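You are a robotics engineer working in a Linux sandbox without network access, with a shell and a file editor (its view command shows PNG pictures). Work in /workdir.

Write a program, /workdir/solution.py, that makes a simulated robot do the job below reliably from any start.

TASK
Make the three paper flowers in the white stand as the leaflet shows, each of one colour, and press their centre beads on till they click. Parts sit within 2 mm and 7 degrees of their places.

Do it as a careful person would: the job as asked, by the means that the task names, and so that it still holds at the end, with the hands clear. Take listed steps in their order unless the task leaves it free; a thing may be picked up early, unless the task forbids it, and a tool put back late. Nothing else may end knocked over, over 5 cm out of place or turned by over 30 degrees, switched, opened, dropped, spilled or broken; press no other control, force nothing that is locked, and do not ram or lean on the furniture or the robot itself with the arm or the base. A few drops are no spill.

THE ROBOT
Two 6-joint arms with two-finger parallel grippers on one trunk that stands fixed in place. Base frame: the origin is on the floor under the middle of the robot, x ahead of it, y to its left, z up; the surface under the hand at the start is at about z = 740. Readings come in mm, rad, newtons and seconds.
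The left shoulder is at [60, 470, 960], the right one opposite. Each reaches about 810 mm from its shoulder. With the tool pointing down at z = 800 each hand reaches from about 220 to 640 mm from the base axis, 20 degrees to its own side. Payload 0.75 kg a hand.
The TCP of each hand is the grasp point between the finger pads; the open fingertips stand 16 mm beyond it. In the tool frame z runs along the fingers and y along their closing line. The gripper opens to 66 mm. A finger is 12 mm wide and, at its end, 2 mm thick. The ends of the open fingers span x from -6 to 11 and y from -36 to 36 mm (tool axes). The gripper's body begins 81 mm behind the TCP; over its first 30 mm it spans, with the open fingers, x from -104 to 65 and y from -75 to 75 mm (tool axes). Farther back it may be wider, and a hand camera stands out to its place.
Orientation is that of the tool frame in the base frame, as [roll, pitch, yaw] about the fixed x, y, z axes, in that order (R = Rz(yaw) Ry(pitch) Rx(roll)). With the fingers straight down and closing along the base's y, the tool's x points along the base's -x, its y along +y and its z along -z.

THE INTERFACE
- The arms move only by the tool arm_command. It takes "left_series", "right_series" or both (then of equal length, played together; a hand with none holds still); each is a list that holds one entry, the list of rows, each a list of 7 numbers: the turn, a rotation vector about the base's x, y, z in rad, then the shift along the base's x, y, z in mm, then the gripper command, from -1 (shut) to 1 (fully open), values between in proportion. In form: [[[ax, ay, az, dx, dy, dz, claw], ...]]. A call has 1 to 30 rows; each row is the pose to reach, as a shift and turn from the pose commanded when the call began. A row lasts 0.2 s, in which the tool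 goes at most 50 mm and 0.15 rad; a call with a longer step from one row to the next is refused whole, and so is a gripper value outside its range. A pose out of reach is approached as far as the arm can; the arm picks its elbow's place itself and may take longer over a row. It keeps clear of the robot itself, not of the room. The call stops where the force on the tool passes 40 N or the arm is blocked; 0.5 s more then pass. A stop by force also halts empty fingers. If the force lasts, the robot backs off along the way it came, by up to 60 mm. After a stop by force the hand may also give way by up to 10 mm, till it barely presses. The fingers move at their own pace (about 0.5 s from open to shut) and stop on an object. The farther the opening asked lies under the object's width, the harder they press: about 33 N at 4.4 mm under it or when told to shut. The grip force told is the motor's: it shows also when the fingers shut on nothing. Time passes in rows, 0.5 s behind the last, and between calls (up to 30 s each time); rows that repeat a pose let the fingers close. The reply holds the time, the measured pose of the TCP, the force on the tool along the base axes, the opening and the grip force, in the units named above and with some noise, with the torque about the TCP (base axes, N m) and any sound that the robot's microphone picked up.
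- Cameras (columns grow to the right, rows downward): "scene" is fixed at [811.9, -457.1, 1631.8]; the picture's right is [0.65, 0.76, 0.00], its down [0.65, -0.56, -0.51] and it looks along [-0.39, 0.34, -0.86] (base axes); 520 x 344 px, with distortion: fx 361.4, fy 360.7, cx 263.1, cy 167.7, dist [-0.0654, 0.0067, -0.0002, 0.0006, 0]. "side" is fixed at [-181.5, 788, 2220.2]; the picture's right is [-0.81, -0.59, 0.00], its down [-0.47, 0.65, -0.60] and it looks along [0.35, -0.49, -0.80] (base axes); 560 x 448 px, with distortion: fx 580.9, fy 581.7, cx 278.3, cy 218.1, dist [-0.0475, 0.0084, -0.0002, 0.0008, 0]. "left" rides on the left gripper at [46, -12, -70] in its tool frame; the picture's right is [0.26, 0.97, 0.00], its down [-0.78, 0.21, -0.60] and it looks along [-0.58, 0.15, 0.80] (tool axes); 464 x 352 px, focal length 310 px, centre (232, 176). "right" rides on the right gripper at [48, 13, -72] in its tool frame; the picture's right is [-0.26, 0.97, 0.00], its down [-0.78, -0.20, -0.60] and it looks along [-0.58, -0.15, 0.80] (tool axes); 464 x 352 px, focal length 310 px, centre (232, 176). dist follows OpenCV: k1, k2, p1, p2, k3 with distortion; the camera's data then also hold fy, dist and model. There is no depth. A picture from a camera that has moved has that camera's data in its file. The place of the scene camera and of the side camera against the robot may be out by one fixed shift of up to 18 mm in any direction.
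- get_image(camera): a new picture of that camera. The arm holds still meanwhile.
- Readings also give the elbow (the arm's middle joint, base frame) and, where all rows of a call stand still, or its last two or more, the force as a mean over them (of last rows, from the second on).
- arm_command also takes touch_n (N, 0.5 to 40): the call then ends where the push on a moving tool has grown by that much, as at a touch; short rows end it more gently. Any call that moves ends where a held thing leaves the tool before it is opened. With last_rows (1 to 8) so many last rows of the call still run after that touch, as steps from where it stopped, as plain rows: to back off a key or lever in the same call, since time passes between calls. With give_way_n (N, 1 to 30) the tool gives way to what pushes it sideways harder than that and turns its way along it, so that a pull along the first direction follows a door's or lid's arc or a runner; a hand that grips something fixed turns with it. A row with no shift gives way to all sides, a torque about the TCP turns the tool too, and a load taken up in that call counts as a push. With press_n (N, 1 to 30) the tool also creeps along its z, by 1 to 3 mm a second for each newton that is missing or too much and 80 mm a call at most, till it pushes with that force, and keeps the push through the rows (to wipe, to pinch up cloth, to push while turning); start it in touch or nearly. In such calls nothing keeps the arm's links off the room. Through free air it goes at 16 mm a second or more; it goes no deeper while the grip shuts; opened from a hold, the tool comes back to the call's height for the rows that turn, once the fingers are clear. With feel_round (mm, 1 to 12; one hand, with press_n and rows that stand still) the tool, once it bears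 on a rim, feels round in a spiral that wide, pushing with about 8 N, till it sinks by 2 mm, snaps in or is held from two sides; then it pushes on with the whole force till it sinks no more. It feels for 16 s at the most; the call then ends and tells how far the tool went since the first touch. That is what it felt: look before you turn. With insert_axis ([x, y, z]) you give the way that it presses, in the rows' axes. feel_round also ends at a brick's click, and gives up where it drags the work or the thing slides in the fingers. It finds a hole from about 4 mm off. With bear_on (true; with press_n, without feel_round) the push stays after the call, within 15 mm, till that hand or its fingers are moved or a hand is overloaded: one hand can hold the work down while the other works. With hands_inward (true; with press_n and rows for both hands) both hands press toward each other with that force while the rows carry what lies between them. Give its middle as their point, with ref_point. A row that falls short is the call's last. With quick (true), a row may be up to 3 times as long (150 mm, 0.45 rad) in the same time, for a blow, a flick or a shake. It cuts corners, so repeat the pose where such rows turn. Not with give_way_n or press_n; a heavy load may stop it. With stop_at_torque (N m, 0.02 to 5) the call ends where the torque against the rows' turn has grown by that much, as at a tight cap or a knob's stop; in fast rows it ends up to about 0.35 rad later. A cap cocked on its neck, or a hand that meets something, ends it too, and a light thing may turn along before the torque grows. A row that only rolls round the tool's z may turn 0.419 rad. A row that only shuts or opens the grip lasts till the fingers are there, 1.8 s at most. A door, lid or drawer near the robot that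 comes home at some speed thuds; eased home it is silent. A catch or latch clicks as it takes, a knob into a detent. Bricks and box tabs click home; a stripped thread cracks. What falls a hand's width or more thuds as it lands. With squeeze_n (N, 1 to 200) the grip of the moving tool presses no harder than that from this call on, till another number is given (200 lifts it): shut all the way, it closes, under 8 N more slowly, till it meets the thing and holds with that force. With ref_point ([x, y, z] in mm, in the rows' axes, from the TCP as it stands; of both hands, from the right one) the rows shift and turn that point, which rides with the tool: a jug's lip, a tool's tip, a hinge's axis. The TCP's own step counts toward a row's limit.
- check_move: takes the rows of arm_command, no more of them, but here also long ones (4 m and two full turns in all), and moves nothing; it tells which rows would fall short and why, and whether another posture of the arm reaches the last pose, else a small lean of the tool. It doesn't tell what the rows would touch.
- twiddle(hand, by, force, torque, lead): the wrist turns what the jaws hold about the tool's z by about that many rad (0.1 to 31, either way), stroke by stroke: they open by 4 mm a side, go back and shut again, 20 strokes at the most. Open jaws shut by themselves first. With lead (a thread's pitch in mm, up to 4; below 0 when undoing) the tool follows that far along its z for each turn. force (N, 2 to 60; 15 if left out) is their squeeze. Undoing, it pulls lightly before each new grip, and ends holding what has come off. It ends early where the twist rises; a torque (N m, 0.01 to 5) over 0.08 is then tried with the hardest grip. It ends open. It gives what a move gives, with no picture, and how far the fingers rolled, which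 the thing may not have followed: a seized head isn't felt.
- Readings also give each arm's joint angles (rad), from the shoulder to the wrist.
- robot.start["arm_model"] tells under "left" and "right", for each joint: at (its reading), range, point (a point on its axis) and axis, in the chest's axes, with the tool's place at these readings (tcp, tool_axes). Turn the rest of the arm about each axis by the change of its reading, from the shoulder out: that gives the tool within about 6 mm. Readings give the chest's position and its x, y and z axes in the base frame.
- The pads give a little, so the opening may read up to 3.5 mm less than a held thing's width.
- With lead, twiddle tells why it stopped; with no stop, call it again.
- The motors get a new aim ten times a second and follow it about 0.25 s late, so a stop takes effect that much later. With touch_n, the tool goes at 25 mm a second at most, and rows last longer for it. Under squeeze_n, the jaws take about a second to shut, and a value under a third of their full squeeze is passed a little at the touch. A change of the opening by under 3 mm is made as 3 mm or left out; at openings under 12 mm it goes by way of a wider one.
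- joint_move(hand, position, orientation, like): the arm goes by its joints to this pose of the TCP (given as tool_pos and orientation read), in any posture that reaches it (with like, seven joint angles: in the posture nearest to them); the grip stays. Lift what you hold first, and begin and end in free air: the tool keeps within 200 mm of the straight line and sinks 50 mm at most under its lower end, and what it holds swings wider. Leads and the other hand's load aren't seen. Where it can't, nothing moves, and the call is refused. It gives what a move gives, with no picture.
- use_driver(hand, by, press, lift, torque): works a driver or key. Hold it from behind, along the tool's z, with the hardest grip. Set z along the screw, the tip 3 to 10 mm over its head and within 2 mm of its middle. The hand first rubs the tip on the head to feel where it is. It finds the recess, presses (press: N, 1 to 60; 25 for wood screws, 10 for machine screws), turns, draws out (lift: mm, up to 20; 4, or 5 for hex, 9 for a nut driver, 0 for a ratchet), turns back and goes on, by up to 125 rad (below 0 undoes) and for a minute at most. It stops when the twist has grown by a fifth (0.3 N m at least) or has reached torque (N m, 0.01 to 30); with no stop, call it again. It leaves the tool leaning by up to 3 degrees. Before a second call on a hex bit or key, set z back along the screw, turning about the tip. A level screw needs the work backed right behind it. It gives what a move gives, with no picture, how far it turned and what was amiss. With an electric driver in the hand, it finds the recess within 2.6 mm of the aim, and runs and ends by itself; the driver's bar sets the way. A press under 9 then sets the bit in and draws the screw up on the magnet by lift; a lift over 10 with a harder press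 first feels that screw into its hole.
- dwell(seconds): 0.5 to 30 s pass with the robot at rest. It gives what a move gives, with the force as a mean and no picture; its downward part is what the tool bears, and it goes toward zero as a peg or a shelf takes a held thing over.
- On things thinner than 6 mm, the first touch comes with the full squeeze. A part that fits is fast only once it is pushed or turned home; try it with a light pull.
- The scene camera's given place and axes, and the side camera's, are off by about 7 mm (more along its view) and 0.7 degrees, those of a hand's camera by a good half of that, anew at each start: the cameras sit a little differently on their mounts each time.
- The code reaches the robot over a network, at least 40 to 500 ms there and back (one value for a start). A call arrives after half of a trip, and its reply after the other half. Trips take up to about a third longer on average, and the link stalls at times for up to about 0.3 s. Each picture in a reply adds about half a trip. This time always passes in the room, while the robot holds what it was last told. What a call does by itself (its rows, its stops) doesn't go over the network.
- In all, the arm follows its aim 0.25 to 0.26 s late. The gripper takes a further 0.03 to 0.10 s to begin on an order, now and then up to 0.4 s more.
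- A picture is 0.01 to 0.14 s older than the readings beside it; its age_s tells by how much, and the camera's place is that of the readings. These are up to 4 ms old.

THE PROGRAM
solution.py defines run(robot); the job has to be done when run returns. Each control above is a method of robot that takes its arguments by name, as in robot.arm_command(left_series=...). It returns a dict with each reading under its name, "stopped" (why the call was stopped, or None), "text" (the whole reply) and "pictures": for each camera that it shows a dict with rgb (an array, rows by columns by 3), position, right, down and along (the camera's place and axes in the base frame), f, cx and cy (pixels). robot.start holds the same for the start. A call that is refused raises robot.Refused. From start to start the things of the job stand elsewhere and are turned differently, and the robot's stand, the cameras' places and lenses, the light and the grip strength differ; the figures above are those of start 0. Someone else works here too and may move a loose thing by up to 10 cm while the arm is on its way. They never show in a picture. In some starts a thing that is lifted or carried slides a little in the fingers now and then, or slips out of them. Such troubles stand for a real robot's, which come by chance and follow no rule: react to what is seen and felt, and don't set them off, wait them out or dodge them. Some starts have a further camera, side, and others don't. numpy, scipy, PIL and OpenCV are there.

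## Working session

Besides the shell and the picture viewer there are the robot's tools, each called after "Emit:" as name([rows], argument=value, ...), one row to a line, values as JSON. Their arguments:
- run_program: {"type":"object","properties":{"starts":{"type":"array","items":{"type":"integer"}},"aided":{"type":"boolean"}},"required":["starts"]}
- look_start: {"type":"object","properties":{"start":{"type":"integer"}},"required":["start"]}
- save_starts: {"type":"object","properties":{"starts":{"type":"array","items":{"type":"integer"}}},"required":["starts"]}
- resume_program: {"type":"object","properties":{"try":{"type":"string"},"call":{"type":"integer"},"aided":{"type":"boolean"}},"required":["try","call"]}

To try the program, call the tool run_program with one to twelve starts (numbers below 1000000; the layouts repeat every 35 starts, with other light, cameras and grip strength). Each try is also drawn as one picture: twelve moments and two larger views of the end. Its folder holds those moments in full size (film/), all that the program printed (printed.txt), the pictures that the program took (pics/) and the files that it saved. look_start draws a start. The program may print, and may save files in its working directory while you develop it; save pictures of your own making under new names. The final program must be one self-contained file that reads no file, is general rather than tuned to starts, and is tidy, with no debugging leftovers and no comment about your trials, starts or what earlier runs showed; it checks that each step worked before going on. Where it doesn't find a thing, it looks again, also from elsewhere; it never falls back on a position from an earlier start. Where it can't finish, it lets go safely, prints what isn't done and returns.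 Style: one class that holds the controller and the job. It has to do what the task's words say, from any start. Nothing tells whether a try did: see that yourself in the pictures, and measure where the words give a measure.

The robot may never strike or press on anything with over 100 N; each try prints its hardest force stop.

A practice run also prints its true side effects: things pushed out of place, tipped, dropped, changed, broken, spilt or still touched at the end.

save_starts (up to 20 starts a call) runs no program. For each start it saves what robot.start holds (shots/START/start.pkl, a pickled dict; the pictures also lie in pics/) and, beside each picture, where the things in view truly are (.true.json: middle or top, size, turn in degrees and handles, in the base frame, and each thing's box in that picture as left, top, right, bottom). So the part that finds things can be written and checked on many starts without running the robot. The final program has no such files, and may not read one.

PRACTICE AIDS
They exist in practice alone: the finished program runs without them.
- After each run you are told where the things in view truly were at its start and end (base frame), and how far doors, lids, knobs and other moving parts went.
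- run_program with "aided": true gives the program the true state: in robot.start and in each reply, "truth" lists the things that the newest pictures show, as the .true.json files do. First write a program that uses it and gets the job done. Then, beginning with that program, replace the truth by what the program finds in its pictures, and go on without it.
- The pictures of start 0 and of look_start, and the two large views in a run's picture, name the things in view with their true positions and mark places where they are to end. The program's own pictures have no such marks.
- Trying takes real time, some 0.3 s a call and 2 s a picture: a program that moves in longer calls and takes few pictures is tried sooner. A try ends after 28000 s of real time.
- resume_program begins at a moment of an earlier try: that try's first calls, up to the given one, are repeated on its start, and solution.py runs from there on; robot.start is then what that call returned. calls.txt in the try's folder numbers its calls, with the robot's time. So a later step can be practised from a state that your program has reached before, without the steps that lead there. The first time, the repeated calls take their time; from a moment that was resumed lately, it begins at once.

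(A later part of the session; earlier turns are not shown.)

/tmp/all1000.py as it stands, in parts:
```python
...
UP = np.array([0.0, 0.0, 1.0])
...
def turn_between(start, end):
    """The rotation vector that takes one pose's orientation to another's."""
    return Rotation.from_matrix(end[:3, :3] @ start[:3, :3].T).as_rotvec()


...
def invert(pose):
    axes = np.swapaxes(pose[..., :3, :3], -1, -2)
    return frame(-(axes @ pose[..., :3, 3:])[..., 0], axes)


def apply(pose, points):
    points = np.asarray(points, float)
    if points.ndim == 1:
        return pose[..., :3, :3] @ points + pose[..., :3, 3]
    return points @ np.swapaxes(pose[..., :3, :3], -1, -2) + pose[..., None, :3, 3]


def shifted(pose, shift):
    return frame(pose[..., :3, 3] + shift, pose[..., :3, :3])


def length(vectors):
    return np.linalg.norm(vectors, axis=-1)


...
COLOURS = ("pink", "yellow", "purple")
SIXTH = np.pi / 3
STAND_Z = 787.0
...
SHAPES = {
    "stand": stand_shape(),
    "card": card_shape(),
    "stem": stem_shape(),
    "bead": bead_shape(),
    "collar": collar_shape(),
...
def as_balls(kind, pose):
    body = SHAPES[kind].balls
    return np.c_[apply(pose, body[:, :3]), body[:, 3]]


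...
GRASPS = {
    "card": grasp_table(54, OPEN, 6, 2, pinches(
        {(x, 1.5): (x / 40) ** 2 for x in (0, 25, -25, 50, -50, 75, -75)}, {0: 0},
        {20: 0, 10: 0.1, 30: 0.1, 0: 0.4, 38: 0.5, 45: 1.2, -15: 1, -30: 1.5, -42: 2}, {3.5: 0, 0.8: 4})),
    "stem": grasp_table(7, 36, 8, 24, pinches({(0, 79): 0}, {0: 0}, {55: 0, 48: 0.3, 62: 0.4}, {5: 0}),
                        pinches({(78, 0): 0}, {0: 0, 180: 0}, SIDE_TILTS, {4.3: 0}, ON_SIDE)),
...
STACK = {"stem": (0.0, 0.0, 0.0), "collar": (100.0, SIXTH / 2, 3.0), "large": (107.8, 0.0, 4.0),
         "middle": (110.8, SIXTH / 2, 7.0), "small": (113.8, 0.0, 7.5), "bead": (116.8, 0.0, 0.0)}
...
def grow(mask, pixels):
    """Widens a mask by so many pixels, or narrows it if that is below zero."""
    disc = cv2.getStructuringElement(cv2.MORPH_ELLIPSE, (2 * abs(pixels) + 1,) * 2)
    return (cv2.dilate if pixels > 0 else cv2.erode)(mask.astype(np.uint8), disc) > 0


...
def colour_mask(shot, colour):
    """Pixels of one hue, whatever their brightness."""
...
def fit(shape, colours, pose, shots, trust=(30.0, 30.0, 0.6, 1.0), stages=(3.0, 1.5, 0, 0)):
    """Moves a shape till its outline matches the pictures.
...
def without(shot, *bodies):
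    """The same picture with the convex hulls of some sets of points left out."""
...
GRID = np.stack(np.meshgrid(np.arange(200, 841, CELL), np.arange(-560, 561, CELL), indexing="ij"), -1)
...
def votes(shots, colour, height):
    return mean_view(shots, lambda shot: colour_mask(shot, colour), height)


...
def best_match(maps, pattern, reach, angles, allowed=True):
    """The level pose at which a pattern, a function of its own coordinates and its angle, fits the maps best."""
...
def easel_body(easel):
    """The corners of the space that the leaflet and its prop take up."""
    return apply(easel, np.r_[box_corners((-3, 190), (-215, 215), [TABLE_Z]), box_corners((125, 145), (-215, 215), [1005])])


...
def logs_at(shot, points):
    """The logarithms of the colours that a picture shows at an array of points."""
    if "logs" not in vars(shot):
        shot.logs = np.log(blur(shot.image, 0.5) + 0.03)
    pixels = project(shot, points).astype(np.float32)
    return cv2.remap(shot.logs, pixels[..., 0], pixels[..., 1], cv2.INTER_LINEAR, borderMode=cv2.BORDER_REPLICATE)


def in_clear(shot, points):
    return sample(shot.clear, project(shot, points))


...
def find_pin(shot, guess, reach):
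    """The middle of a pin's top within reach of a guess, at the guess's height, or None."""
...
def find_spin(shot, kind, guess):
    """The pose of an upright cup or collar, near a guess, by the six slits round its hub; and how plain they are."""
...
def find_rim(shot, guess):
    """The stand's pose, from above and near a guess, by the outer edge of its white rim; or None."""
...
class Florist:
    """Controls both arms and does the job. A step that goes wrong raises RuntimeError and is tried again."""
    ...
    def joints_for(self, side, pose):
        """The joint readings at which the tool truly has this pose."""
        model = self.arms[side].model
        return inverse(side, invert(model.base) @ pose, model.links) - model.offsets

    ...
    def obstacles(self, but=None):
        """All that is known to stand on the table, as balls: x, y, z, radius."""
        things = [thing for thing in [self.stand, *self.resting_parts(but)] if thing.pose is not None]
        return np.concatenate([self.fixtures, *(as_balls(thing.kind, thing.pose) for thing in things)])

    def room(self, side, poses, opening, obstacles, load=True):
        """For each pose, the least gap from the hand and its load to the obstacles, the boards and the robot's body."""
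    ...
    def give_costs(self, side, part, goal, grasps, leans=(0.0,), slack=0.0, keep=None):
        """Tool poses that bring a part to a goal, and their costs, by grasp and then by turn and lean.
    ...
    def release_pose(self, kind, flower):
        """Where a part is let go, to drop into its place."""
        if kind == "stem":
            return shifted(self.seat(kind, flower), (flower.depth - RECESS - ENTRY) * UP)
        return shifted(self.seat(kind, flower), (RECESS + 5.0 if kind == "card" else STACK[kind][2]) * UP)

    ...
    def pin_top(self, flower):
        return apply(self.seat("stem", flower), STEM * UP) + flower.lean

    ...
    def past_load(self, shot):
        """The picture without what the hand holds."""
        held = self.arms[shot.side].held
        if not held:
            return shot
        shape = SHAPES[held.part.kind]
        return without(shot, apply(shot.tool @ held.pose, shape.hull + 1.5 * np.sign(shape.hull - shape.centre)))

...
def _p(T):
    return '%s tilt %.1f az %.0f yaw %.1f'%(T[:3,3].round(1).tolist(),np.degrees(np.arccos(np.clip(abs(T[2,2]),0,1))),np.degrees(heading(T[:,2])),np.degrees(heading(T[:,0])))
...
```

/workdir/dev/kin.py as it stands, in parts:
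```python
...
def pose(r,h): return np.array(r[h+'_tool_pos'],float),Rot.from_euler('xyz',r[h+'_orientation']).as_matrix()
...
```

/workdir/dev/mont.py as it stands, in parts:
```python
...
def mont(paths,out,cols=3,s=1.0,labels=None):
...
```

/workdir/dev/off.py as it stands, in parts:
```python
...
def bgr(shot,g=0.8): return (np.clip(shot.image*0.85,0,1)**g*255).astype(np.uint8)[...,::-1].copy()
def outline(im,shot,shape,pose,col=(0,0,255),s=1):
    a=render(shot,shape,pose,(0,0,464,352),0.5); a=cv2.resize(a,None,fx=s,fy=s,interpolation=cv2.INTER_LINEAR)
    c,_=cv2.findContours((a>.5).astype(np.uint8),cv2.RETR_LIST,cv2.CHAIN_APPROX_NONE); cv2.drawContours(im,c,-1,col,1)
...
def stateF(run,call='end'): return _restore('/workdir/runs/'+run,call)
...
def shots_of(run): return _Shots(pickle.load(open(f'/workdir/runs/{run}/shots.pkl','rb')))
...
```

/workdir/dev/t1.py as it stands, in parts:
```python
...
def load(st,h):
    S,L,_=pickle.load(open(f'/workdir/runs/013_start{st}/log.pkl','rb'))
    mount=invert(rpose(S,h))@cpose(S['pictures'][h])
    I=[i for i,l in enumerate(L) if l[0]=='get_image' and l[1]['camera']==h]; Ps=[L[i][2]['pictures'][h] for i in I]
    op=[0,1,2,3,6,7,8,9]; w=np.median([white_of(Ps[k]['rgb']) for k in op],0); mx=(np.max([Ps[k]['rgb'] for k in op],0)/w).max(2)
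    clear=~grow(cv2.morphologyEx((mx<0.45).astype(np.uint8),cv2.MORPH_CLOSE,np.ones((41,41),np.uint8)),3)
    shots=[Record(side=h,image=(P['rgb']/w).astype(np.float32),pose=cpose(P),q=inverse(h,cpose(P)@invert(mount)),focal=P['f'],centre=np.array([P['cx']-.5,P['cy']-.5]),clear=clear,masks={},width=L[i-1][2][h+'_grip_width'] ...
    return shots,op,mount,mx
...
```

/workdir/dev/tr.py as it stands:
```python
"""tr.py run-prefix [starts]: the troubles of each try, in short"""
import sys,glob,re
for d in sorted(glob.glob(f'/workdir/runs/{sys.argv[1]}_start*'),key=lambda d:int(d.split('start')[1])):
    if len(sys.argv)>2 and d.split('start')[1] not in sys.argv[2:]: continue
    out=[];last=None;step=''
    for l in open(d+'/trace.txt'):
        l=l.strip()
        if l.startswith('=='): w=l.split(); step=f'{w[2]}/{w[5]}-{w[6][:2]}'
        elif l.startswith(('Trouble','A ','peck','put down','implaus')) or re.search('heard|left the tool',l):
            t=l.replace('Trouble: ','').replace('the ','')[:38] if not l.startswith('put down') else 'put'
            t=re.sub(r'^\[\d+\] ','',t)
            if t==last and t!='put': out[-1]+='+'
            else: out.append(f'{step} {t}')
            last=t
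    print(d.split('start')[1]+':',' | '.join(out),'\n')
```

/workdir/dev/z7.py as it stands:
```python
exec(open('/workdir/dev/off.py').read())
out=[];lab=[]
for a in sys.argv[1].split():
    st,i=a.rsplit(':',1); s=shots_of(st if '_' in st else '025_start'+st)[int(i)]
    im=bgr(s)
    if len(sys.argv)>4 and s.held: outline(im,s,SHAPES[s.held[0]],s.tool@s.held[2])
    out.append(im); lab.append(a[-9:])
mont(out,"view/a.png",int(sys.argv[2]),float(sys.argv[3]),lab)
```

```bash
cd /workdir && grep -h "^petals" runs/029_start*/trace.txt | awk '{k=$2" "$3; a[k]=a[k]" "$5"/"$7} END{for(k in a) print k":"a[k]}' | sort; grep -n -B32 "petals middle yellow" runs/029_start22/trace.txt | grep -v lowered | cut -c1-150
```

```text
collar pink: 0.2/0.81 0.4/0.61 0.0/0.84 -0.3/0.84 0.2/0.80 -0.1/0.84 -0.7/0.74 0.6/0.79 -0.7/0.64 -0.7/0.70 0.2/0.83 -0.5/0.78
collar purple: 0.9/0.86 0.3/0.80 -0.1/0.78 0.1/0.83 0.1/0.79 -0.2/0.72 0.4/0.77 -0.0/0.78 0.6/0.67 0.0/0.84 -0.3/0.85 -0.3/0.86
collar yellow: 0.4/0.84 0.3/0.84 -0.3/0.76 0.1/0.80 0.3/0.81 0.5/0.65 0.2/0.74 -0.2/0.59 0.1/0.81 -0.2/0.89
large pink: -0.1/0.89 0.1/0.85 0.1/0.93 0.0/0.91 -0.1/0.92 -0.5/0.87 0.2/0.89 -0.4/0.92 -0.0/0.86 0.0/0.89 0.3/0.88 -0.2/0.89
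large purple: 0.2/0.83 -0.3/0.81 -0.2/0.87 -0.3/0.84 -0.1/0.87 -0.4/0.77 -0.6/0.82 -0.1/0.87 0.7/0.87 -0.4/0.82 0.3/0.80 -0.2/0.91
large yellow: 0.1/0.86 -0.3/0.82 -0.2/0.88 -0.1/0.88 -0.1/0.82 0.1/0.87 -0.1/0.89 -0.1/0.83 -1.9/0.82 0.7/0.88
middle pink: -0.2/0.86 -0.2/0.80 -0.2/0.83 0.2/0.88 -0.4/0.85 0.3/0.84 -0.2/0.84 0.2/0.87 0.2/0.86 -0.0/0.83 0.2/0.83 -0.1/0.85
middle purple: 0.1/0.84 0.4/0.85 -0.0/0.89 -0.1/0.86 -0.1/0.80 -2.6/0.82 0.2/0.86 0.1/0.81 -0.3/0.80 -0.1/0.85 1.3/0.85
middle yellow: 0.7/0.86 0.5/0.85 -0.4/0.83 -0.1/0.83 -0.1/0.80 0.0/0.88 0.5/0.84 0.3/0.78 -0.0/0.79
small pink: 0.1/0.75 0.4/0.76 -0.1/0.73 -0.4/0.80 0.2/0.78 0.3/0.74 0.6/0.30 -0.2/0.76 -0.3/0.75
small purple: -2.9/0.76 26.6/0.76 -0.3/0.75 -0.0/0.78 -0.2/0.70 -0.2/0.72 -0.3/0.74 0.4/0.77 0.2/0.75 0.1/0.76
small yellow: -0.2/0.75 13.5/0.16 0.0/0.78 0.1/0.79 -0.4/0.75 -0.4/0.75 0.7/0.66 0.2/0.76 0.6/0.72
666-petals middle purple spin 0.1 plain 0.81 [0. 0.] [-2.1  0.8  0. ]
667-== call 595 t 1066 middle yellow
668-plan middle left cost 1.7 take 0.2 grasp 0 direct
669-travel left 980 2.0 677
670-   pic 169 call 598 left pick
671-check middle [447.0, 167.3, 748.0] tilt 0.0 az 0 yaw -2.6 -> [446.6, 167.6, 748.0] tilt 0.0 az 0 yaw -2.1 0.01
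672-shut middle left 42.0 miss [ 1.  -0.8 -0.4] [452.6, 170.8, 767.6] tilt 30.0 az -152 yaw -152.1
673-   pic 170 call 605 left pick
674-load middle moved [0.7 0.3 0. ] turn [0. 0. 0.] miss 0.054 shown 0.91 42.0
675-== call 605 t 1089 middle yellow
676-travel left 980 7.6 650
677-   pic 171 call 608 left peek
678-load middle moved [-0.1  0.1  0. ] turn [-0.  0.  0.] miss 0.038 shown 0.91 42.0
679-pin score 1.0
680-sight [0.8 1.7 0. ]
683-   pic 172 call 614 left over_pin
684-through 187 0.94 [-0.6 -0.7  0. ]
689-   pic 173 call 620 left went_in
690-load hidden
693-   pic 174 call 623 left pin_shows
694-pin score 1.0
695-== call 625 t 1120 middle yellow
696-   pic 175 call 626 left check_petals
697-pin score 1.0
698:petals middle yellow spin 0.5 plain 0.84 [0.6 0. ] [-2.4  0.9  0. ]
```

```bash
cd /workdir && cat > dev/r2.py <<'E'
exec(open('/workdir/dev/off.py').read())
import io,contextlib
out=[];lab=[]
for st in (0,14,15,16,19,22,23,29):
    run='029_start%d'%st
    S=shots_of(run); M=pickle.load(open(f'runs/{run}/marks.pkl','rb')); keys=sorted(k for k in M if k!='end')
    for i in range(len(S)):
        if S.S[i].by in('check_bead',):
            s=S[i]; F=Florist.__new__(Florist); F.__dict__=pickle.loads(M[max(k for k in keys if k<s.call)])
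            fl=min(F.flowers,key=lambda f:length(F.seat('bead',f)[:2,3]-F.laid[1].pose[:2,3]))
            seat=shifted(F.seat('large',fl),fl.lean)
            v=without(s,apply(shifted(F.seat('bead',fl),fl.lean),SHAPES['bead'].hull))
            p,m=fit(SHAPES['large'],[fl.colour],seat,[v],(4,12,0.03,0.2),(5,2.5,0,0))
            b,mb=fit(SHAPES['bead'],['brown'],shifted(F.seat('bead',fl),fl.lean),[s],(4,1e-3,1e-4,1e-4),(4,2,0,0))
            sp,pl=find_spin(s,'small',shifted(F.seat('small',fl),(b-F.seat('bead',fl))[:3,3]))
            with contextlib.redirect_stdout(io.StringIO()): rim=find_rim(without(s,*(as_balls('large',F.seat('large',f))[:,:3] for f in F.flowers)),F.stand.pose)
            print(st,i,fl.colour,'large',(p-F.seat('large',fl))[:3,3].round(1),'spin %.1f'%np.degrees(turn_between(seat,p)[2]),'miss %.2f'%m,'bead',(b-F.seat('bead',fl))[:2,3].round(1),'%.2f'%mb,'small %.1f %.2f'%(np.degrees(turn_between(seat,sp)[2]),pl),None if rim is None else (rim-F.stand.pose)[:3,3].round(1))
            im=bgr(s); outline(im,s,SHAPES['large'],p); outline(im,s,SHAPES['bead'],b,(255,0,0)); out.append(im); lab.append('%d:%d'%(st,i))
mont(out,'view/a.png',5,0.62,lab)
E
python3 dev/r2.py
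```

```text
0 166 pink large [-0.1 -1.5 -0.5] spin -0.6 miss 0.05 bead [-0.2 -0.7] 0.03 small -1.2 0.44 None
0 174 purple large [-1.9  0.6 30.1] spin 6.4 miss 0.22 bead [-0.4 -0.9] 0.30 small 9.6 0.27 None
0 205 yellow large [-0.1 -2.1  0.2] spin 0.8 miss 0.04 bead [-0.5 -1.5] 0.06 small 0.7 0.41 None
14 161 pink large [-0.9  0.5 -1. ] spin -0.5 miss 0.04 bead [-0.8  1.1] 0.09 small -0.6 0.48 None
14 171 purple large [-0.6 -0.6 -0.6] spin -1.8 miss 0.05 bead [-0.2 -0.2] 0.13 small -1.8 0.54 None
15 162 pink large [-0.7  0.1 -1.4] spin 3.8 miss 0.04 bead [-0.7 -0.3] 0.05 small -1.0 0.35 None
15 175 purple large [ 0.1 -0.7  0.5] spin -1.7 miss 0.04 bead [-0.4 -0.3] 0.10 small -0.6 0.32 None
19 197 purple large [-0.5  0.9  1. ] spin -3.1 miss 0.04 bead [-0.3  0.6] 0.09 small 1.1 0.48 None
19 210 yellow large [-4.3  0.8  1.5] spin -4.8 miss 0.08 bead [-4.5  0.9] 0.02 small 10.6 0.35 None
23 174 pink large [ 2.  -1.1 36.3] spin 1.4 miss 0.14 bead [2.7 6.9] 0.32 small 14.4 0.18 None
23 186 purple large [-0.3 -2.  31.5] spin 0.9 miss 0.09 bead [0.7 0.6] 0.29 small 7.2 0.26 None
29 181 pink large [ 1.  -0.5 -0. ] spin 0.8 miss 0.03 bead [ 0.6 -0.5] 0.05 small 0.1 0.32 None
29 193 purple large [ 0.4 -2.  -0.4] spin -0.7 miss 0.05 bead [ 0.2 -1.4] 0.10 small 1.6 0.55 None
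```

View /workdir/view/a.png

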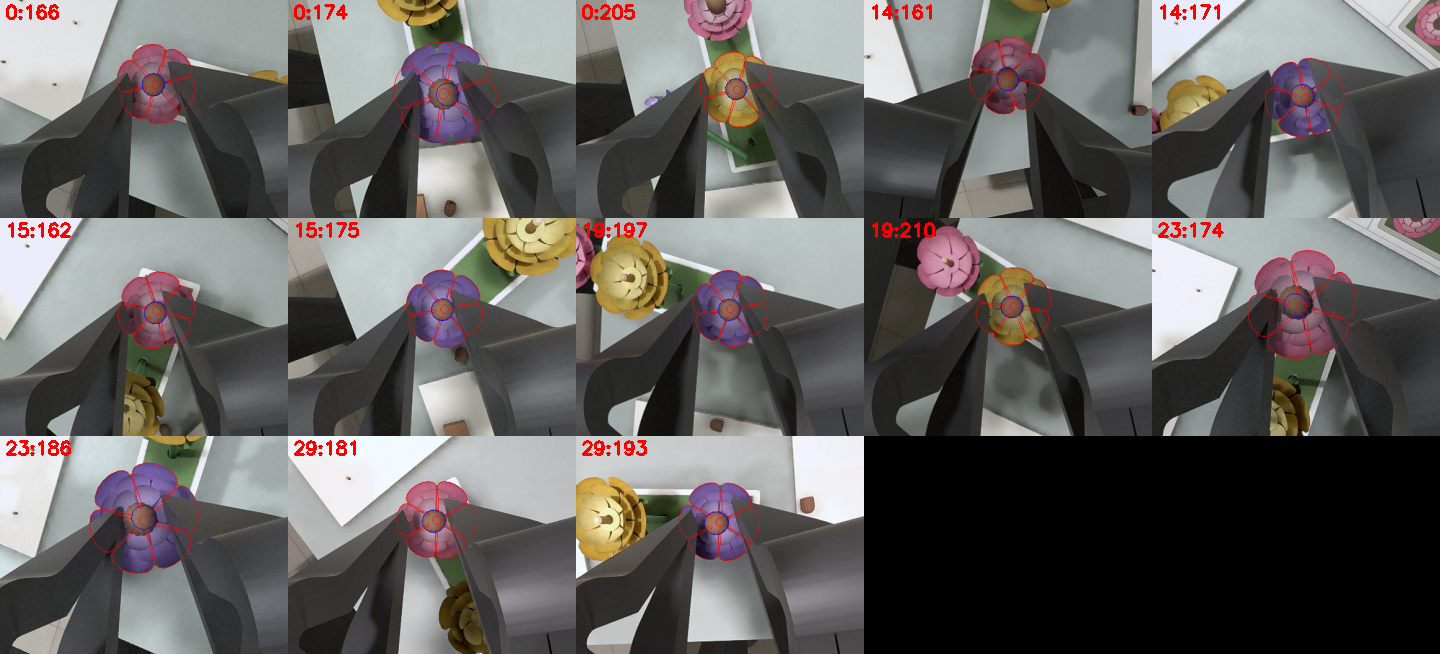

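```bash
cd /workdir && cat > dev/r3.py <<'E'
exec(open('/workdir/dev/off.py').read())
import io,contextlib
for st in (0,14,15,16,19,22,23,29):
    run='029_start%d'%st; row=[]
    S=shots_of(run); M=pickle.load(open(f'runs/{run}/marks.pkl','rb')); keys=sorted(k for k in M if k!='end')
    T=open(f'runs/{run}/trace.txt').read().split('\n'); cur={}
    for l in T:
        if l.startswith('== call'): w=l.split(); cur[int(w[2])]=(w[5],w[6])
    for i in range(len(S)):
        h=S.S[i].held
        if S.S[i].by=='peek' and h and h[0] in ('large','middle','small','bead'):
            s=S[i]; k=max(k for k in keys if k<s.call); F=Florist.__new__(Florist); F.__dict__=pickle.loads(M[k])
            fl=[f for f in F.flowers if f.colour==cur[k][1]][0]; top=list(fl.parts)[-1]
            v=F.past_load(s)
            with contextlib.redirect_stdout(io.StringIO()): pin=find_pin(v,F.pin_top(fl),8)
            if pin is None: row.append('nopin'); continue
            lean=pin-F.pin_top(fl)+fl.lean
            seat=shifted(F.seat(top,fl),.9*lean); p,pl=find_spin(v,top,seat)
            row.append('%s%s %.0f/%.2f'%(top[0],fl.colour[:2],np.degrees(turn_between(seat,p)[2]),pl))
    print(st,' '.join(row))
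E
python3 dev/r3.py; python3 dev/tr.py 029 19 21 22 23 29 | fold -w 4000
```

```text
0 cpi 0/0.84 cpu 1/0.77 cye 0/0.65 lpi -0/0.90 lpu 0/0.80 lye 0/0.86 lye 0/0.87 lye 0/0.84 mpi -0/0.86 mpu 0/0.80 mpu -0/0.81 mye 1/0.85 spi -0/0.83 spu -3/0.84 sye -2/0.75 sye -2/0.74 sye -2/0.83 sye -1/0.83 sye -2/0.82 sye -1/0.80 sye 0/0.78 sye 0/0.65
14 cpi 0/0.73 cpu 0/0.80 cye -0/0.55 lpi 0/0.89 lpu -0/0.89 lye -0/0.83 mpi -0/0.87 mpu 0/0.88 mye -0/0.83 spi -0/0.71 spu -0/0.76 sye 0/0.78 sye -0/0.77 sye -0/0.81
15 cpi -1/0.48 cpu 0/0.71 cye 0/0.58 lpi -0/0.76 lpu -0/0.88 lye -0/0.89 mpi 0/0.80 mpu 0/0.87 mye -0/0.84 spi -0/0.77 spi -0/0.79 spi -0/0.75 spu -0/0.79 spu -0/0.82 sye 0/0.79 sye 0/0.85 sye 0/0.79 sye 0/0.73 sye 0/0.80 sye 0/0.74 sye -0/0.70 sye -0/0.82 sye -0/0.71 sye 1/0.43 sye 0/0.75 sye 1/0.54
16 cpi 0/0.76 cpu 0/0.60 lpi -0/0.87 lpu -0/0.78 mpi -0/0.86 mpu 0/0.79
19 cpi -1/0.47 cpu 0/0.63 cye 0/0.61 lpi -0/0.87 lpu -0/0.78 lye -1/0.83 mpi 0/0.84 mpu -2/0.82 mye -0/0.79 mye -0/0.83 mye -0/0.78 mye -1/0.80 spu -0/0.78 sye -0/0.79 sye -1/0.69
22 cpi -1/0.55 cpu 0/0.54 cye 0/0.38 lpi 0/0.88 lpi -0/0.86 lpu 1/0.83 lye -0/0.81 mpi 0/0.76 mpu 0/0.84 mye 0/0.83 spi 1/0.73
23 cpi -1/0.68 cpi -3/0.70 cpu 0/0.49 cye 0/0.62 lpi -0/0.79 lpi -0/0.82 lpu -0/0.81 lye -1/0.83 mpi -0/0.85 mpu -0/0.81 mye 0/0.70 spi 0/0.77 spi -0/0.81 spu 0/0.79
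29 cpi 0/0.58 cpu -0/0.56 cye -0/0.76 lpi 0/0.86 lpi 0/0.88 lpu 0/0.88 lpu 0/0.90 lye 0/0.79 lye 0/0.75 mpi 0/0.85 mpu -0/0.83 mye -0/0.76 mye -0/0.79 mye -0/0.84 spi -0/0.83 spu 0/0.78 sye 0/0.77 sye 1/0.83 sye 1/0.74 sye 1/0.84 sye 1/0.83 sye 1/0.82 sye 0/0.80 sye 0/0.84 sye 0/0.85
19:  implausible lead left [  4.  23. -26.  |  implausible lead right [  3.  18. -18. | 86/stem-pi peck missed+ | 417/middle-pi middle cup sits badly in fingers. | 419/middle-pi put | 534/small-pi small cup sits badly in fingers. | 538/small-pi put | 544/small-pi small cup isn't where it was.+++++++ | 634/small-ye small cup isn't on pin.++ | 698/small-ye put | 754/bead-pu heard: snap | 795/bead-ye put | 795/bead-ye implausible lead right [  4.  -2.  34. | 818/bead-ye heard: snap 

21: 98/stem-pi implausible lead right [ 1.  6. 35. -4 | 198/collar-pi collar sits badly in fingers. | 200/collar-pi put | 331/large-pu large cup isn't where it was. | 436/middle-pu implausible lead left [ -5.  11. -15.  | 470/middle-ye middle cup isn't where it was. | 623/bead-pi heard: snap+ | 715/bead-ye put | 727/bead-ye bead isn't where it was.++++ 

22: 100/stem-pi peck missed++++ | 100/stem-pi stem missed its hole. | 214/stem-pu peck missed+++ | 527/middle-pi middle cup sits badly in fingers. | 531/middle-pi put | 663/small-pu small cup isn't where it was.+ | 722/small-pu a purple small cup isn't seen. | 773/small-pu heard: thud, thud, thud 

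23: 87/stem-pi peck missed | 204/collar-pi put | 219/collar-pi implausible lead left [ -5.  -7.  49.  | 251/collar-pu heard: thud | 251/collar-pu stopped in row 10 (right hand):  | 251/collar-pu right arm stopped (stopped in row 10 ( | 251/collar-pu A collar has left hand. | 290/collar-ye fingers don't get round collar. | 348/large-pi large cup missed pin. | 467/middle-pi middle cup sits badly in fingers. | 471/middle-pi put | 693/bead-pi bead missed pin. | 713/bead-pi heard: snap | 763/bead-pu put | 782/bead-pu heard: snap | 812/bead-ye no grasp is found for a brown bead. | 813/bead-ye heard: pop | 813/bead-ye right arm stopped (stopped in row 18 ( | 874/bead-ye no grasp is found for a brown bead.+ 

29:  implausible lead right [ -4.  36. -15. | 46/card-No card isn't where it was. | 101/stem-pi peck missed+ | 472/middle-pu implausible lead left [-3. -2. 42.  3. | 472/middle-pu middle cup missed pin.+ | 644/small-ye implausible lead left [  9.  -9.  58.  | 644/small-ye small cup isn't on pin.+ | 725/bead-pi heard: snap | 775/bead-pu put | 795/bead-pu heard: snap | 841/bead-ye put | 864/bead-ye put | 884/bead-ye stand isn't where it was.++ | 929/bead-ye put 
```

```bash
cd /workdir && for s in 1 8 14 15 19 21 22 29; do grep -A7 -B2 "Trouble: the [a-z ]* isn't where it was" runs/029_start$s/trace.txt | grep -h "^check\|^loose\|^Trouble" | grep -v "stand isn" | cut -c1-140 | head -9 | sed "s/^/$s /"; done 2>/dev/null | grep -v Trouble | head -40; cat > dev/r4.py <<'E'
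exec(open('/workdir/dev/off.py').read())
for st,call,kind,col in ((19,417,'middle','pink'),(19,534,'small','pink'),(22,527,'middle','pink'),(23,467,'middle','pink')):
    F=stateF('029_start%d'%st,call); fl=[f for f in F.flowers if f.colour==col][0]
    side=[s for s,a in F.arms.items() if a.held][0]; h=F.arms[side].held
    goal=F.release_pose(kind,fl); tools,c=F.give_costs(side,h.part,goal,invert(h.pose)[None],slack=.06)
    print(st,side,c[0].round(1),'tilt',_p(tools[0,0]))
    J=F.joints_for(side,tools[0]); print(J.round(2).T[[1,2,4,5]]); print(F.room(side,tools[0],GRASPS[kind].width+6,F.obstacles(but=h.part),load=False).round(1))
E
python3 dev/r4.py; grep -B12 "sits badly" runs/029_start19/trace.txt | cut -c1-150 | head -14
```

```text
1 check middle [356.2, 465.7, 747.4] tilt 14.2 az -87 yaw 11.5 -> [353.1, 463.6, 752.9] tilt 0.0 az 0 yaw 10.1 0.025
1 check middle [353.1, 463.6, 752.9] tilt 0.0 az 0 yaw 10.1 -> [352.8, 463.5, 752.9] tilt 0.0 az 0 yaw 9.6 0.021
8 check large [437.0, 105.7, 749.7] tilt 17.4 az 79 yaw -0.7 -> [434.2, 110.5, 755.8] tilt 12.9 az 12 yaw -4.1 0.051
8 check large [434.2, 110.5, 755.8] tilt 12.9 az 12 yaw -4.1 -> [434.6, 110.2, 755.8] tilt 12.9 az 12 yaw -4.0 0.04
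8 check middle [385.0, 352.9, 748.0] tilt 0.0 az 0 yaw 29.3 -> [383.9, 355.6, 748.0] tilt 0.0 az 0 yaw 31.0 1.013
8 loose pink [388. 304.] middle 0.054
8 check middle [582.4, 243.5, 748.0] tilt 0.0 az 0 yaw 9.6 -> [592.4, 235.3, 755.4] tilt 26.5 az -48 yaw -22.2 0.154
8 loose purple [604. 220.] middle 0.174
14 check collar [698.0, -226.1, 740.0] tilt 0.0 az 0 yaw 36.8 -> [696.5, -225.1, 740.0] tilt 0.0 az 0 yaw 56.5 1.007
14 loose green [ 714. -284.] collar 0.256
14 loose green [ 722. -268.] collar 0.396
14 loose green [ 710. -298.] collar 0.373
15 check collar [673.1, -343.1, 740.0] tilt 0.0 az 0 yaw 23.2 -> [678.1, -345.4, 740.0] tilt 0.0 az 0 yaw 12.6 1.007
15 loose green [ 708. -430.] collar 0.045
19 check small [452.0, 508.0, 740.0] tilt 0.0 az 0 yaw 30.0 -> [453.4, 508.9, 740.0] tilt 0.0 az 0 yaw 30.4 0.176
19 loose pink [454. 510.] small 0.072
19 check small [453.4, 509.3, 740.0] tilt 0.0 az 0 yaw 29.4 -> [453.2, 509.0, 740.0] tilt 0.0 az 0 yaw 30.3 0.183
19 loose pink [454. 512.] small 0.121
19 check small [453.2, 509.6, 740.0] tilt 0.0 az 0 yaw 30.1 -> [453.6, 509.3, 740.0] tilt 0.0 az 0 yaw 30.3 0.172
19 loose pink [452. 512.] small 0.122
21 check large [303.3, 142.2, 740.0] tilt 0.0 az 0 yaw 20.3 -> [311.0, 141.5, 740.0] tilt 0.0 az 0 yaw 25.0 1.013
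21 loose purple [312.  98.] large 0.15
21 check middle [301.3, 306.6, 744.3] tilt 29.4 az -176 yaw 55.9 -> [299.8, 304.4, 754.2] tilt 42.9 az -178 yaw 59.7 0.062
21 check middle [299.8, 304.4, 754.2] tilt 42.9 az -178 yaw 59.7 -> [300.7, 304.9, 749.4] tilt 40.5 az 173 yaw 57.6 0.051
21 check bead [410.3, -448.8, 766.7] tilt 90.0 az -54 yaw -54.2 -> [405.7, -444.5, 766.7] tilt 90.0 az -54 yaw -54.2 0.588
21 loose brown [ 336. -420.] bead 0.277
22 check small [447.2, 331.9, 748.0] tilt 0.0 az 0 yaw 26.9 -> [440.9, 331.4, 744.5] tilt 86.5 az 9 yaw 92.0 0.895
22 loose purple [450. 334.] small 0.039
22 check small [446.8, 331.2, 748.0] tilt 0.0 az 0 yaw 27.5 -> [440.0, 336.9, 736.0] tilt 83.1 az -16 yaw 65.0 0.899
22 loose purple [448. 332.] small 0.333
22 loose purple [452. 344.] small 0.415
29 check card [379.8, -302.2, 756.0] tilt 0.0 az -79 yaw 90.0 -> [379.6, -301.3, 756.0] tilt 0.0 az 0 yaw 89.9 0.15
19 left [inf inf inf inf inf inf] tilt [287.4, -31.9, 881.5] tilt 29.8 az -41 yaw -74.6
[[-0.86 -0.54 -0.14 -0.14 -0.42 -0.82]
 [ 1.36  0.78  0.    0.    0.53  1.28]
 [ 0.6   1.36  2.1   2.14  1.55  0.73]
 [ 2.86  1.89  1.14  0.06 -0.77 -1.58]]
[-2.5 -2.7 -3.3 -5.1 -3.5 -2.5]
19 left [inf inf 2.  1.3 1.3 1.4] tilt [288.4, -43.2, 886.1] tilt 28.9 az 79 yaw 80.7
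[[-0.15 -0.15 -0.44 -0.83 -0.86 -0.54]
 [ 0.    0.    0.56  1.28  1.34  0.74]
 [ 2.09  2.13  1.55  0.74  0.64  1.39]
 [ 0.6  -0.48 -1.32 -2.16  2.33  1.36]]
[ 0.1 -0.7 -0.9 -0.2 -0.1 -0.2]
22 left [inf 1.1 inf inf inf inf] tilt [570.0, 30.8, 882.6] tilt 38.5 az -117 yaw -117.0
[[-0.11 -0.55 -0.32 -0.1  -0.09 -0.1 ]
 [ 0.    0.83  0.4   0.    0.    0.  ]
 [ 1.65  0.7   1.16  1.95  2.34  2.2 ]
 [-1.71 -2.64  2.03  1.27  0.29 -0.85]]
[-0.   0.6  0.9  0.4  0.2 -7.3]
23 left [inf 0.9 1.6 inf inf inf] tilt [552.3, 47.9, 884.3] tilt 30.2 az -116 yaw -116.2
[[-0.15 -0.58 -0.42 -0.14 -0.13 -0.13]
 [ 0.01  0.84  0.53  0.01  0.01  0.01]
 [ 1.63  0.81  1.15  1.87  2.18  2.07]
 [-1.65 -2.65  2.2   1.36  0.36 -0.72]]
[1.4 1.4 1.1 0.7 0.7 1. ]
   pic 111 call 406 left check_petals
pin score 0.99
petals large yellow spin -0.1 plain 0.82 [-0.6 -0.6] [-1.7  1.2  0. ]
== call 406 t 694 middle pink
plan middle left cost 1.4 take 0.2 grasp 2 direct
travel left 930 2.0 609
   pic 112 call 409 left pick
check middle [304.0, 317.3, 748.0] tilt 0.0 az 0 yaw 33.1 -> [303.5, 316.6, 748.0] tilt 0.0 az 0 yaw 33.4 0.027
shut middle left 39.2 miss [ 0.5  0.  -1.5] [306.9, 311.5, 768.3] tilt 23.0 az 123 yaw 123.4
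   pic 113 call 417 left pick
load middle moved [4.1 0.5 3.6] turn [  6.  -13.1  -2.8] miss 0.027 shown 0.86 39.2
== call 417 t 717 middle pink
Trouble: the middle cup sits badly in the fingers.
--
```

```bash
cd /workdir && grep -h -A2 "^shut" runs/029_start*/trace.txt | grep -v "pic \|^--" | awk '/^shut/{k=$2; w=$4; next} /^load (large|middle|small)/{gsub(/[\[\]]/," "); m=sqrt($4^2+$5^2+$6^2); t=sqrt($8^2+$9^2); key=k" "(w<((k=="large")?53.5:(k=="middle")?41:29.3)?"notch":"tip"); n[key]++; if(m>2.5||t>4) b[key]++} END{for(k in n) print k,n[k],b[k]+0}' | sort; grep -n "small purple" -A12 runs/029_start22/trace.txt | grep -v "lowered" | cut -c1-130 | sed -n 1,64p
```

```text
large notch 7 0
large tip 28 1
middle notch 6 1
middle tip 29 4
small notch 7 1
small tip 23 4
730:== call 663 t 1202 small purple
731-plan small left cost 1.8 take 0.3 grasp 24 direct
732-travel left 930 2.0 675
733-   pic 183 call 666 left pick
734-check small [447.2, 331.9, 748.0] tilt 0.0 az 0 yaw 26.9 -> [440.9, 331.4, 744.5] tilt 86.5 az 9 yaw 92.0 0.895
735-Trouble: the small cup isn't where it was.
736:== call 667 t 1215 small purple
737-   pic 184 call 669 left views_of
738-   pic 185 call 671 left views_of
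739-   pic 186 call 673 left views_of
740-   pic 187 call 676 left views_of
741-loose purple [450. 334.] small 0.039
742:== call 718 t 1294 small purple
743-plan small left cost 1.8 take 0.3 grasp 24 direct
744-   pic 208 call 721 left pick
745-check small [446.8, 331.2, 748.0] tilt 0.0 az 0 yaw 27.5 -> [440.0, 336.9, 736.0] tilt 83.1 az -16 yaw 65.0 0.899
746-Trouble: the small cup isn't where it was.
747:== call 722 t 1303 small purple
748-   pic 209 call 724 left views_of
749-   pic 210 call 726 left views_of
750-   pic 211 call 728 left views_of
751-   pic 212 call 731 left views_of
752-loose purple [448. 332.] small 0.333
753-loose purple [452. 344.] small 0.415
754-loose purple [436. 334.] small 0.422
755-loose purple [458. 326.] small 0.453
756-Trouble: a purple small cup isn't seen.
757:== call 773 t 1380 small purple
758-  [786] heard: thud, thud, thud
759-loose purple [450. 334.] small 0.032
760:== call 817 t 1454 small purple
761-plan small left cost 1.8 take 0.3 grasp 24 direct
762-   pic 253 call 820 left pick
763-check small [447.0, 331.8, 748.0] tilt 0.0 az 0 yaw 26.7 -> [446.8, 332.1, 748.0] tilt 0.0 az 0 yaw 25.7 0.018
764-shut small left 29.1 miss [-0.1  0.4  0.5] [453.1, 335.1, 766.0] tilt 34.0 az -154 yaw -154.3
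765-   pic 254 call 827 left pick
766-load small moved [-0.1 -0.3  0. ] turn [-0.   0.  -0.7] miss 0.067 shown 0.89 29.1
767:== call 827 t 1476 small purple
768-   pic 255 call 829 left peek
769-load small moved [-0.1 -0.   0. ] turn [-0.  -0.   0.1] miss 0.062 shown 0.88 29.1
770-pin score 0.98
771-sight [ 0.4 -0.2  0. ]
774-   pic 256 call 834 left over_pin
775-through 181 0.86 [-1.1 -0.2  0. ]
--
785:== call 846 t 1512 small purple
786-   pic 259 call 847 left check_petals
787-pin score 1.0
788:petals small purple spin 0.4 plain 0.77 [-0.6  0. ] [-2.1  0.5  0. ]
789-== call 847 t 1512 small yellow
790-plan small left cost 1.8 take 0.3 grasp 24 direct
791-travel left 980 2.0 622
792-   pic 260 call 849 left pick
793-check small [358.7, 249.8, 748.0] tilt 0.0 az 0 yaw 15.0 -> [358.7, 249.8, 748.0] tilt 0.0 az 0 yaw 14.8 0.038
794-shut small left 28.8 miss [ 0.4  0.3 -0.1] [365.4, 251.6, 766.0] tilt 34.0 az -165 yaw -165.2
795-   pic 261 call 855 left pick
796-load small moved [-0.3 -0.4 -0. ] turn [-0.   0.  -0.3] miss 0.084 shown 0.88 28.8
797-== call 855 t 1529 small yellow
798-travel left 980 5.9 810
799-   pic 262 call 858 left peek
800-load small moved [-0.1  0.4 -0. ] turn [ 0.  -0.   0.4] miss 0.098 shown 0.86 28.8
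```

```bash
cd /workdir && grep -n "small pink" -A6 runs/029_start8/trace.txt | cut -c1-120 | sed -n 1,16p; grep -n "check small \[452" -B1 runs/029_start19/trace.txt | cut -c1-100; grep -n "collar isn't seen" -B12 runs/029_start16/trace.txt | cut -c1-100 | head -14; python3 dev/z7.py "029_start22:183 029_start22:184 029_start22:185 029_start22:186 029_start22:208 029_start22:253" 3 0.8
```

```text
605:== call 581 t 1072 small pink
606-plan small left cost 6.2 take 3.8 grasp 85 direct
607-travel left 980 2.0 631
608-   pic 152 call 585 left pick
609-check small [634.8, 157.3, 747.0] tilt 50.2 az -2 yaw 37.3 -> [637.7, 156.4, 747.0] tilt 50.2 az -2 yaw 36.1 1.011
610-Trouble: the small cup isn't where it was.
611:== call 586 t 1105 small pink
612-   pic 153 call 588 left views_of
613-   pic 154 call 590 left views_of
614-   pic 155 call 592 left views_of
615-implausible lead right [  2.  43. -18.  -7.  20.  -4.] [[ -7.   3.   9.   8. -10. -13.]
616- [  1.  34.  21.  12.  -5.  -5.]]
617-Trouble: a pink small cup isn't seen.
618:== call 635 t 1182 small pink
619-Trouble: a pink small cup isn't seen.
620:== call 679 t 1255 small pink
562-   pic 138 call 546 left pick
563:check small [452.0, 508.0, 740.0] tilt 0.0 az 0 yaw 30.0 -> [453.4, 508.9, 740.0] tilt 0.0 az 0 
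382-travel right 880 1.6 182
383-   pic 99 call 341 right views_of
384-travel right 880 0.4 611
385-   pic 100 call 344 right views_of
386-loose green [374. -30.] collar 0.702
387-loose green [392. -46.] collar 0.86
388-travel right 880 2.0 292
389-   pic 101 call 346 right views_of
390-   pic 102 call 348 right views_of
391-loose green [380. -24.] None 9.0
392-loose green [376. -24.] None 9.0
393-loose green [390. -26.] None 9.0
394:Trouble: a green collar isn't seen.
395-== call 391 t 695 collar yellow
```

View /workdir/view/a.png

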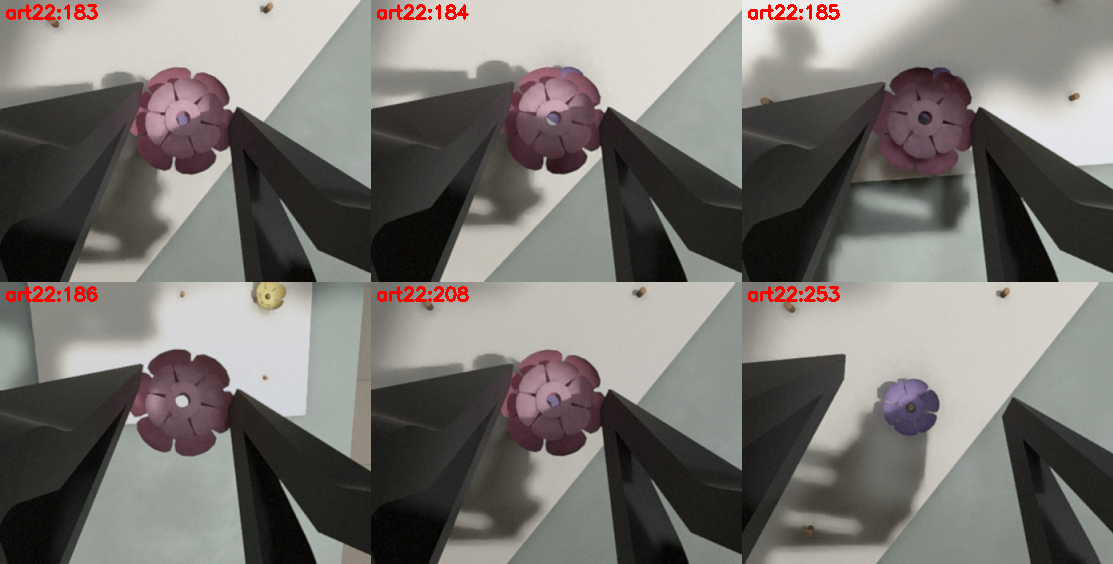

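```bash
cd /workdir && cat > dev/r5.py <<'E'
exec(open('/workdir/dev/off.py').read())
out=[];lab=[]
for st,ids in ((8,(152,153,154)),(16,(99,100,101)),(19,(138,))):
    run='029_start%d'%st; S=shots_of(run); F=stateF(run)
    for i in ids:
        s=S[i]; im=bgr(s); v=without(s,easel_body(F.easel)); c,_=cv2.findContours((s.clear&~v.clear).astype(np.uint8),cv2.RETR_LIST,1); cv2.drawContours(im,c,-1,(0,0,255),1)
        if st==19:
            m=colour_mask(s,'pink'); im2=im.copy(); im2[m]=(0,255,0); out.append(im2); lab.append('m')
        out.append(im); lab.append('%d:%d'%(st,i))
    print(st,_p(F.easel))
mont(out,'view/a.png',4,0.75,lab)
for st,c in ((0,174),(23,174),(23,186),(0,166),(29,181),(22,181),(22,182)):
    S=pickle.load(open(f'runs/029_start{st}/shots.pkl','rb')); print(st,c,S[c].by,S[c].opening)
E
python3 dev/r5.py
```

```text
8 [738.0, -24.0, 0.0] tilt 0.0 az 0 yaw -8.1
16 [720.0, 80.0, 0.0] tilt 0.0 az 0 yaw 5.1
19 [628.0, -34.0, 0.0] tilt 0.0 az 0 yaw 1.5
0 174 check_bead 20.5
23 174 check_bead 20.3
23 186 check_bead 20.5
0 166 check_bead 20.7
29 181 check_bead 20.7
22 181 pin_shows 28.8
22 182 check_petals 36.6
```

View /workdir/view/a.png

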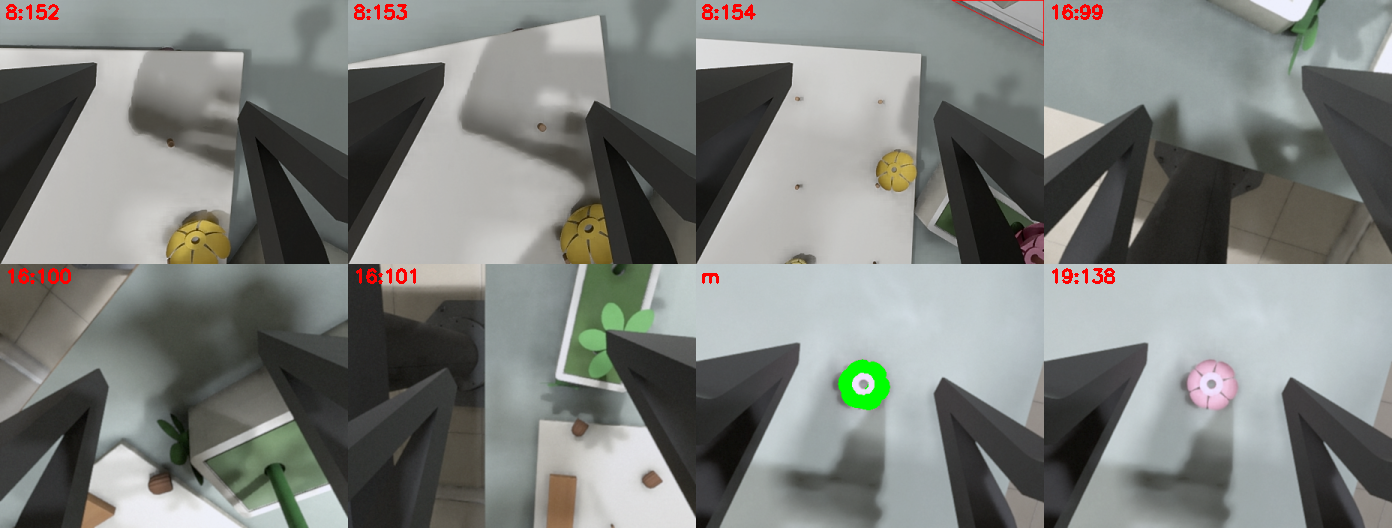

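```bash
cd /workdir && cat > dev/r6.py <<'E'
exec(open('/workdir/dev/off.py').read())
import io,contextlib
def rim_shows(shot,kind,pose):
    shape=SHAPES[kind]
    angles=np.add.outer(np.arange(6)*SIXTH,[-0.12,0,0.12]).ravel()
    ways=np.c_[np.cos(angles),np.sin(angles),0*angles]
    radii=shape.radius+np.arange(-2.4,2.5,0.4)
    points=apply(pose,ways[None]*radii[:,None,None]+shape.height*UP)
    logs=logs_at(shot,points)
    steps=length(logs[3:]-logs[:-3]).max(0)
    clear=in_clear(shot,points).all(0)
    return np.median(steps[clear]) if clear.sum()>3 else -1
R={}
for st in (0,14,15,16,19,22,23,29):
    run='029_start%d'%st
    S=shots_of(run); M=pickle.load(open(f'runs/{run}/marks.pkl','rb')); keys=sorted(k for k in M if k!='end')
    T=open(f'runs/{run}/trace.txt').read().split('\n'); cur={}
    for l in T:
        if l.startswith('== call'): w=l.split(); cur[int(w[2])]=(w[5],w[6])
    for i in range(len(S)):
        h=S.S[i].held; by=S.S[i].by
        if by=='check_petals' or (by=='peek' and h and h[0] in ('large','middle','small','bead')):
            s=S[i]; k=max(k for k in keys if k<s.call); F=Florist.__new__(Florist); F.__dict__=pickle.loads(M[k])
            fl=[f for f in F.flowers if f.colour==cur[k][1]][0]; top=list(fl.parts)[-1] if by=='peek' else cur[k][0]
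            v=F.past_load(s) if h else s
            with contextlib.redirect_stdout(io.StringIO()): pin=find_pin(v,F.pin_top(fl),8)
            if pin is None: continue
            lean=pin-F.pin_top(fl)+fl.lean; K=list(STACK)
            for kind in K[K.index(top):K.index(top)+2]:
                if kind=='bead': continue
                p,pl=find_spin(v,kind,shifted(F.seat(kind,fl),.9*lean))
                R.setdefault((kind,kind==top),[]).append((rim_shows(v,kind,p),pl))
for k in sorted(R): a=np.array(R[k]); print(k,len(a),np.sort(a[:,0])[:8].round(2),np.sort(a[:,0])[-5:].round(2),'plain',np.percentile(a[:,1],[0,50,100]).round(2))
E
python3 dev/r6.py; grep -h "small.*pink\|pink.*small" runs/029_start8/*.txt | grep -v "^==\|Trouble\|loose" | head -5; ls runs/029_start8
```

```text
('collar', True) 47 [0.37 0.39 0.4  0.44 0.45 0.46 0.47 0.48] [0.94 1.07 1.1  1.55 1.84] plain [0.38 0.73 0.89]
('large', False) 47 [0.02 0.02 0.03 0.03 0.03 0.04 0.04 0.04] [0.37 0.46 0.57 0.67 0.83] plain [0.38 0.71 0.86]
('large', True) 53 [0.67 0.75 0.87 0.89 0.94 0.94 0.96 0.97] [1.49 1.58 1.59 1.61 1.64] plain [0.75 0.86 0.93]
('middle', False) 53 [0.08 0.08 0.09 0.09 0.09 0.09 0.09 0.09] [0.16 0.17 0.18 0.18 0.2 ] plain [0.78 0.86 0.93]
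('middle', True) 52 [0.25 0.27 0.28 0.29 0.29 0.29 0.3  0.31] [0.94 0.97 1.04 1.08 1.94] plain [0.7  0.83 0.89]
('small', False) 52 [0.08 0.1  0.1  0.1  0.1  0.1  0.1  0.1 ] [0.17 0.18 0.19 0.2  0.3 ] plain [0.65 0.84 0.9 ]
('small', True) 72 [0.05 0.16 0.25 0.26 0.26 0.27 0.28 0.28] [0.47 0.75 0.93 1.01 1.14] plain [0.3  0.78 0.85]
base.pkl
calls.txt
film
film.png
log.pkl
marks.pkl
pics
printed.txt
shots.pkl
solution.py
trace.txt
```

```bash
cd /workdir && cat > dev/r7.py <<'E'
exec(open('/workdir/dev/off.py').read())
import io,contextlib
out=[];lab=[]
for st,call in ((14,750),(15,792),(0,751)):
    run='029_start%d'%st; S=shots_of(run); F=stateF(run,call)
    ids=[i for i in range(len(S)) if S.S[i].call>call][:4]; shots=[S[i] for i in ids]
    shots=[F.past_load(s) if s.held else s for s in shots]
    for s in shots:
        v=without(s,*(as_balls('large',shifted(F.seat('large',f),d*UP))[:,:3] for f in F.flowers for d in (0,)))
        r=find_rim(v,F.stand.pose); print(st,None if r is None else ((r-F.stand.pose)[:3,3].round(1),np.degrees(turn_between(F.stand.pose,r)[2]).round(1)))
        im=bgr(s); outline(im,s,SHAPES['stand'],F.stand.pose); out.append(im); lab.append(str(st))
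    def covered(shot): return np.any([colour_mask(shot, colour) for colour in COLOURS], 0)
    bare = [Record(**{**vars(shot), "clear": shot.clear & ~grow(covered(shot), 2), "masks": {}}) for shot in shots]
    sc,p=best_match([votes(bare,'green',STAND_Z)],card_pattern,112,np.radians(np.arange(0,180,4)),length(GRID-F.stand.pose[:2,3])<130); print('card',sc,_p(p),_p(F.stand.pose))
mont(out,'view/a.png',4,0.6,lab)
E
python3 dev/r7.py
```

```text
rim [7.9 5.6] 0.0
14 None
rim [ 0.  15.5] 10.6
14 None
rim [20.5 11.2] 1.0
14 None
rim [13.6 21.6] 4.1
14 (array([-0.1, -1. ,  2.6]), np.float64(-0.2))
card 0.40746358 [466.0, 78.0, 0.0] tilt 0.0 az 0 yaw 156.0 [465.2, 78.8, 787.0] tilt 0.0 az 0 yaw 156.1
rim [19.7  5.1] 0.0
15 None
rim [ 7.8 20.9] 6.1
15 (array([-1.2, -0.3,  3.4]), np.float64(0.2))
rim [4.9 3.9] 1.9
15 None
rim [1.2 7.2] 2.0
15 None
card 0.3881517 [490.0, -58.0, 0.0] tilt 0.0 az 0 yaw 23.2 [491.0, -57.2, 787.0] tilt 0.0 az 0 yaw 22.9
rim [4.4 2.2] 9.3
0 None
rim [2.9 0.1] 5.9
0 None
rim [6.7 0. ] 1.0
0 None
rim [3.9 4.9] 11.9
0 None
card 0.43770298 [448.0, -32.0, 0.0] tilt 0.0 az 0 yaw 92.0 [450.7, -33.0, 787.0] tilt 0.0 az 0 yaw 93.2
```

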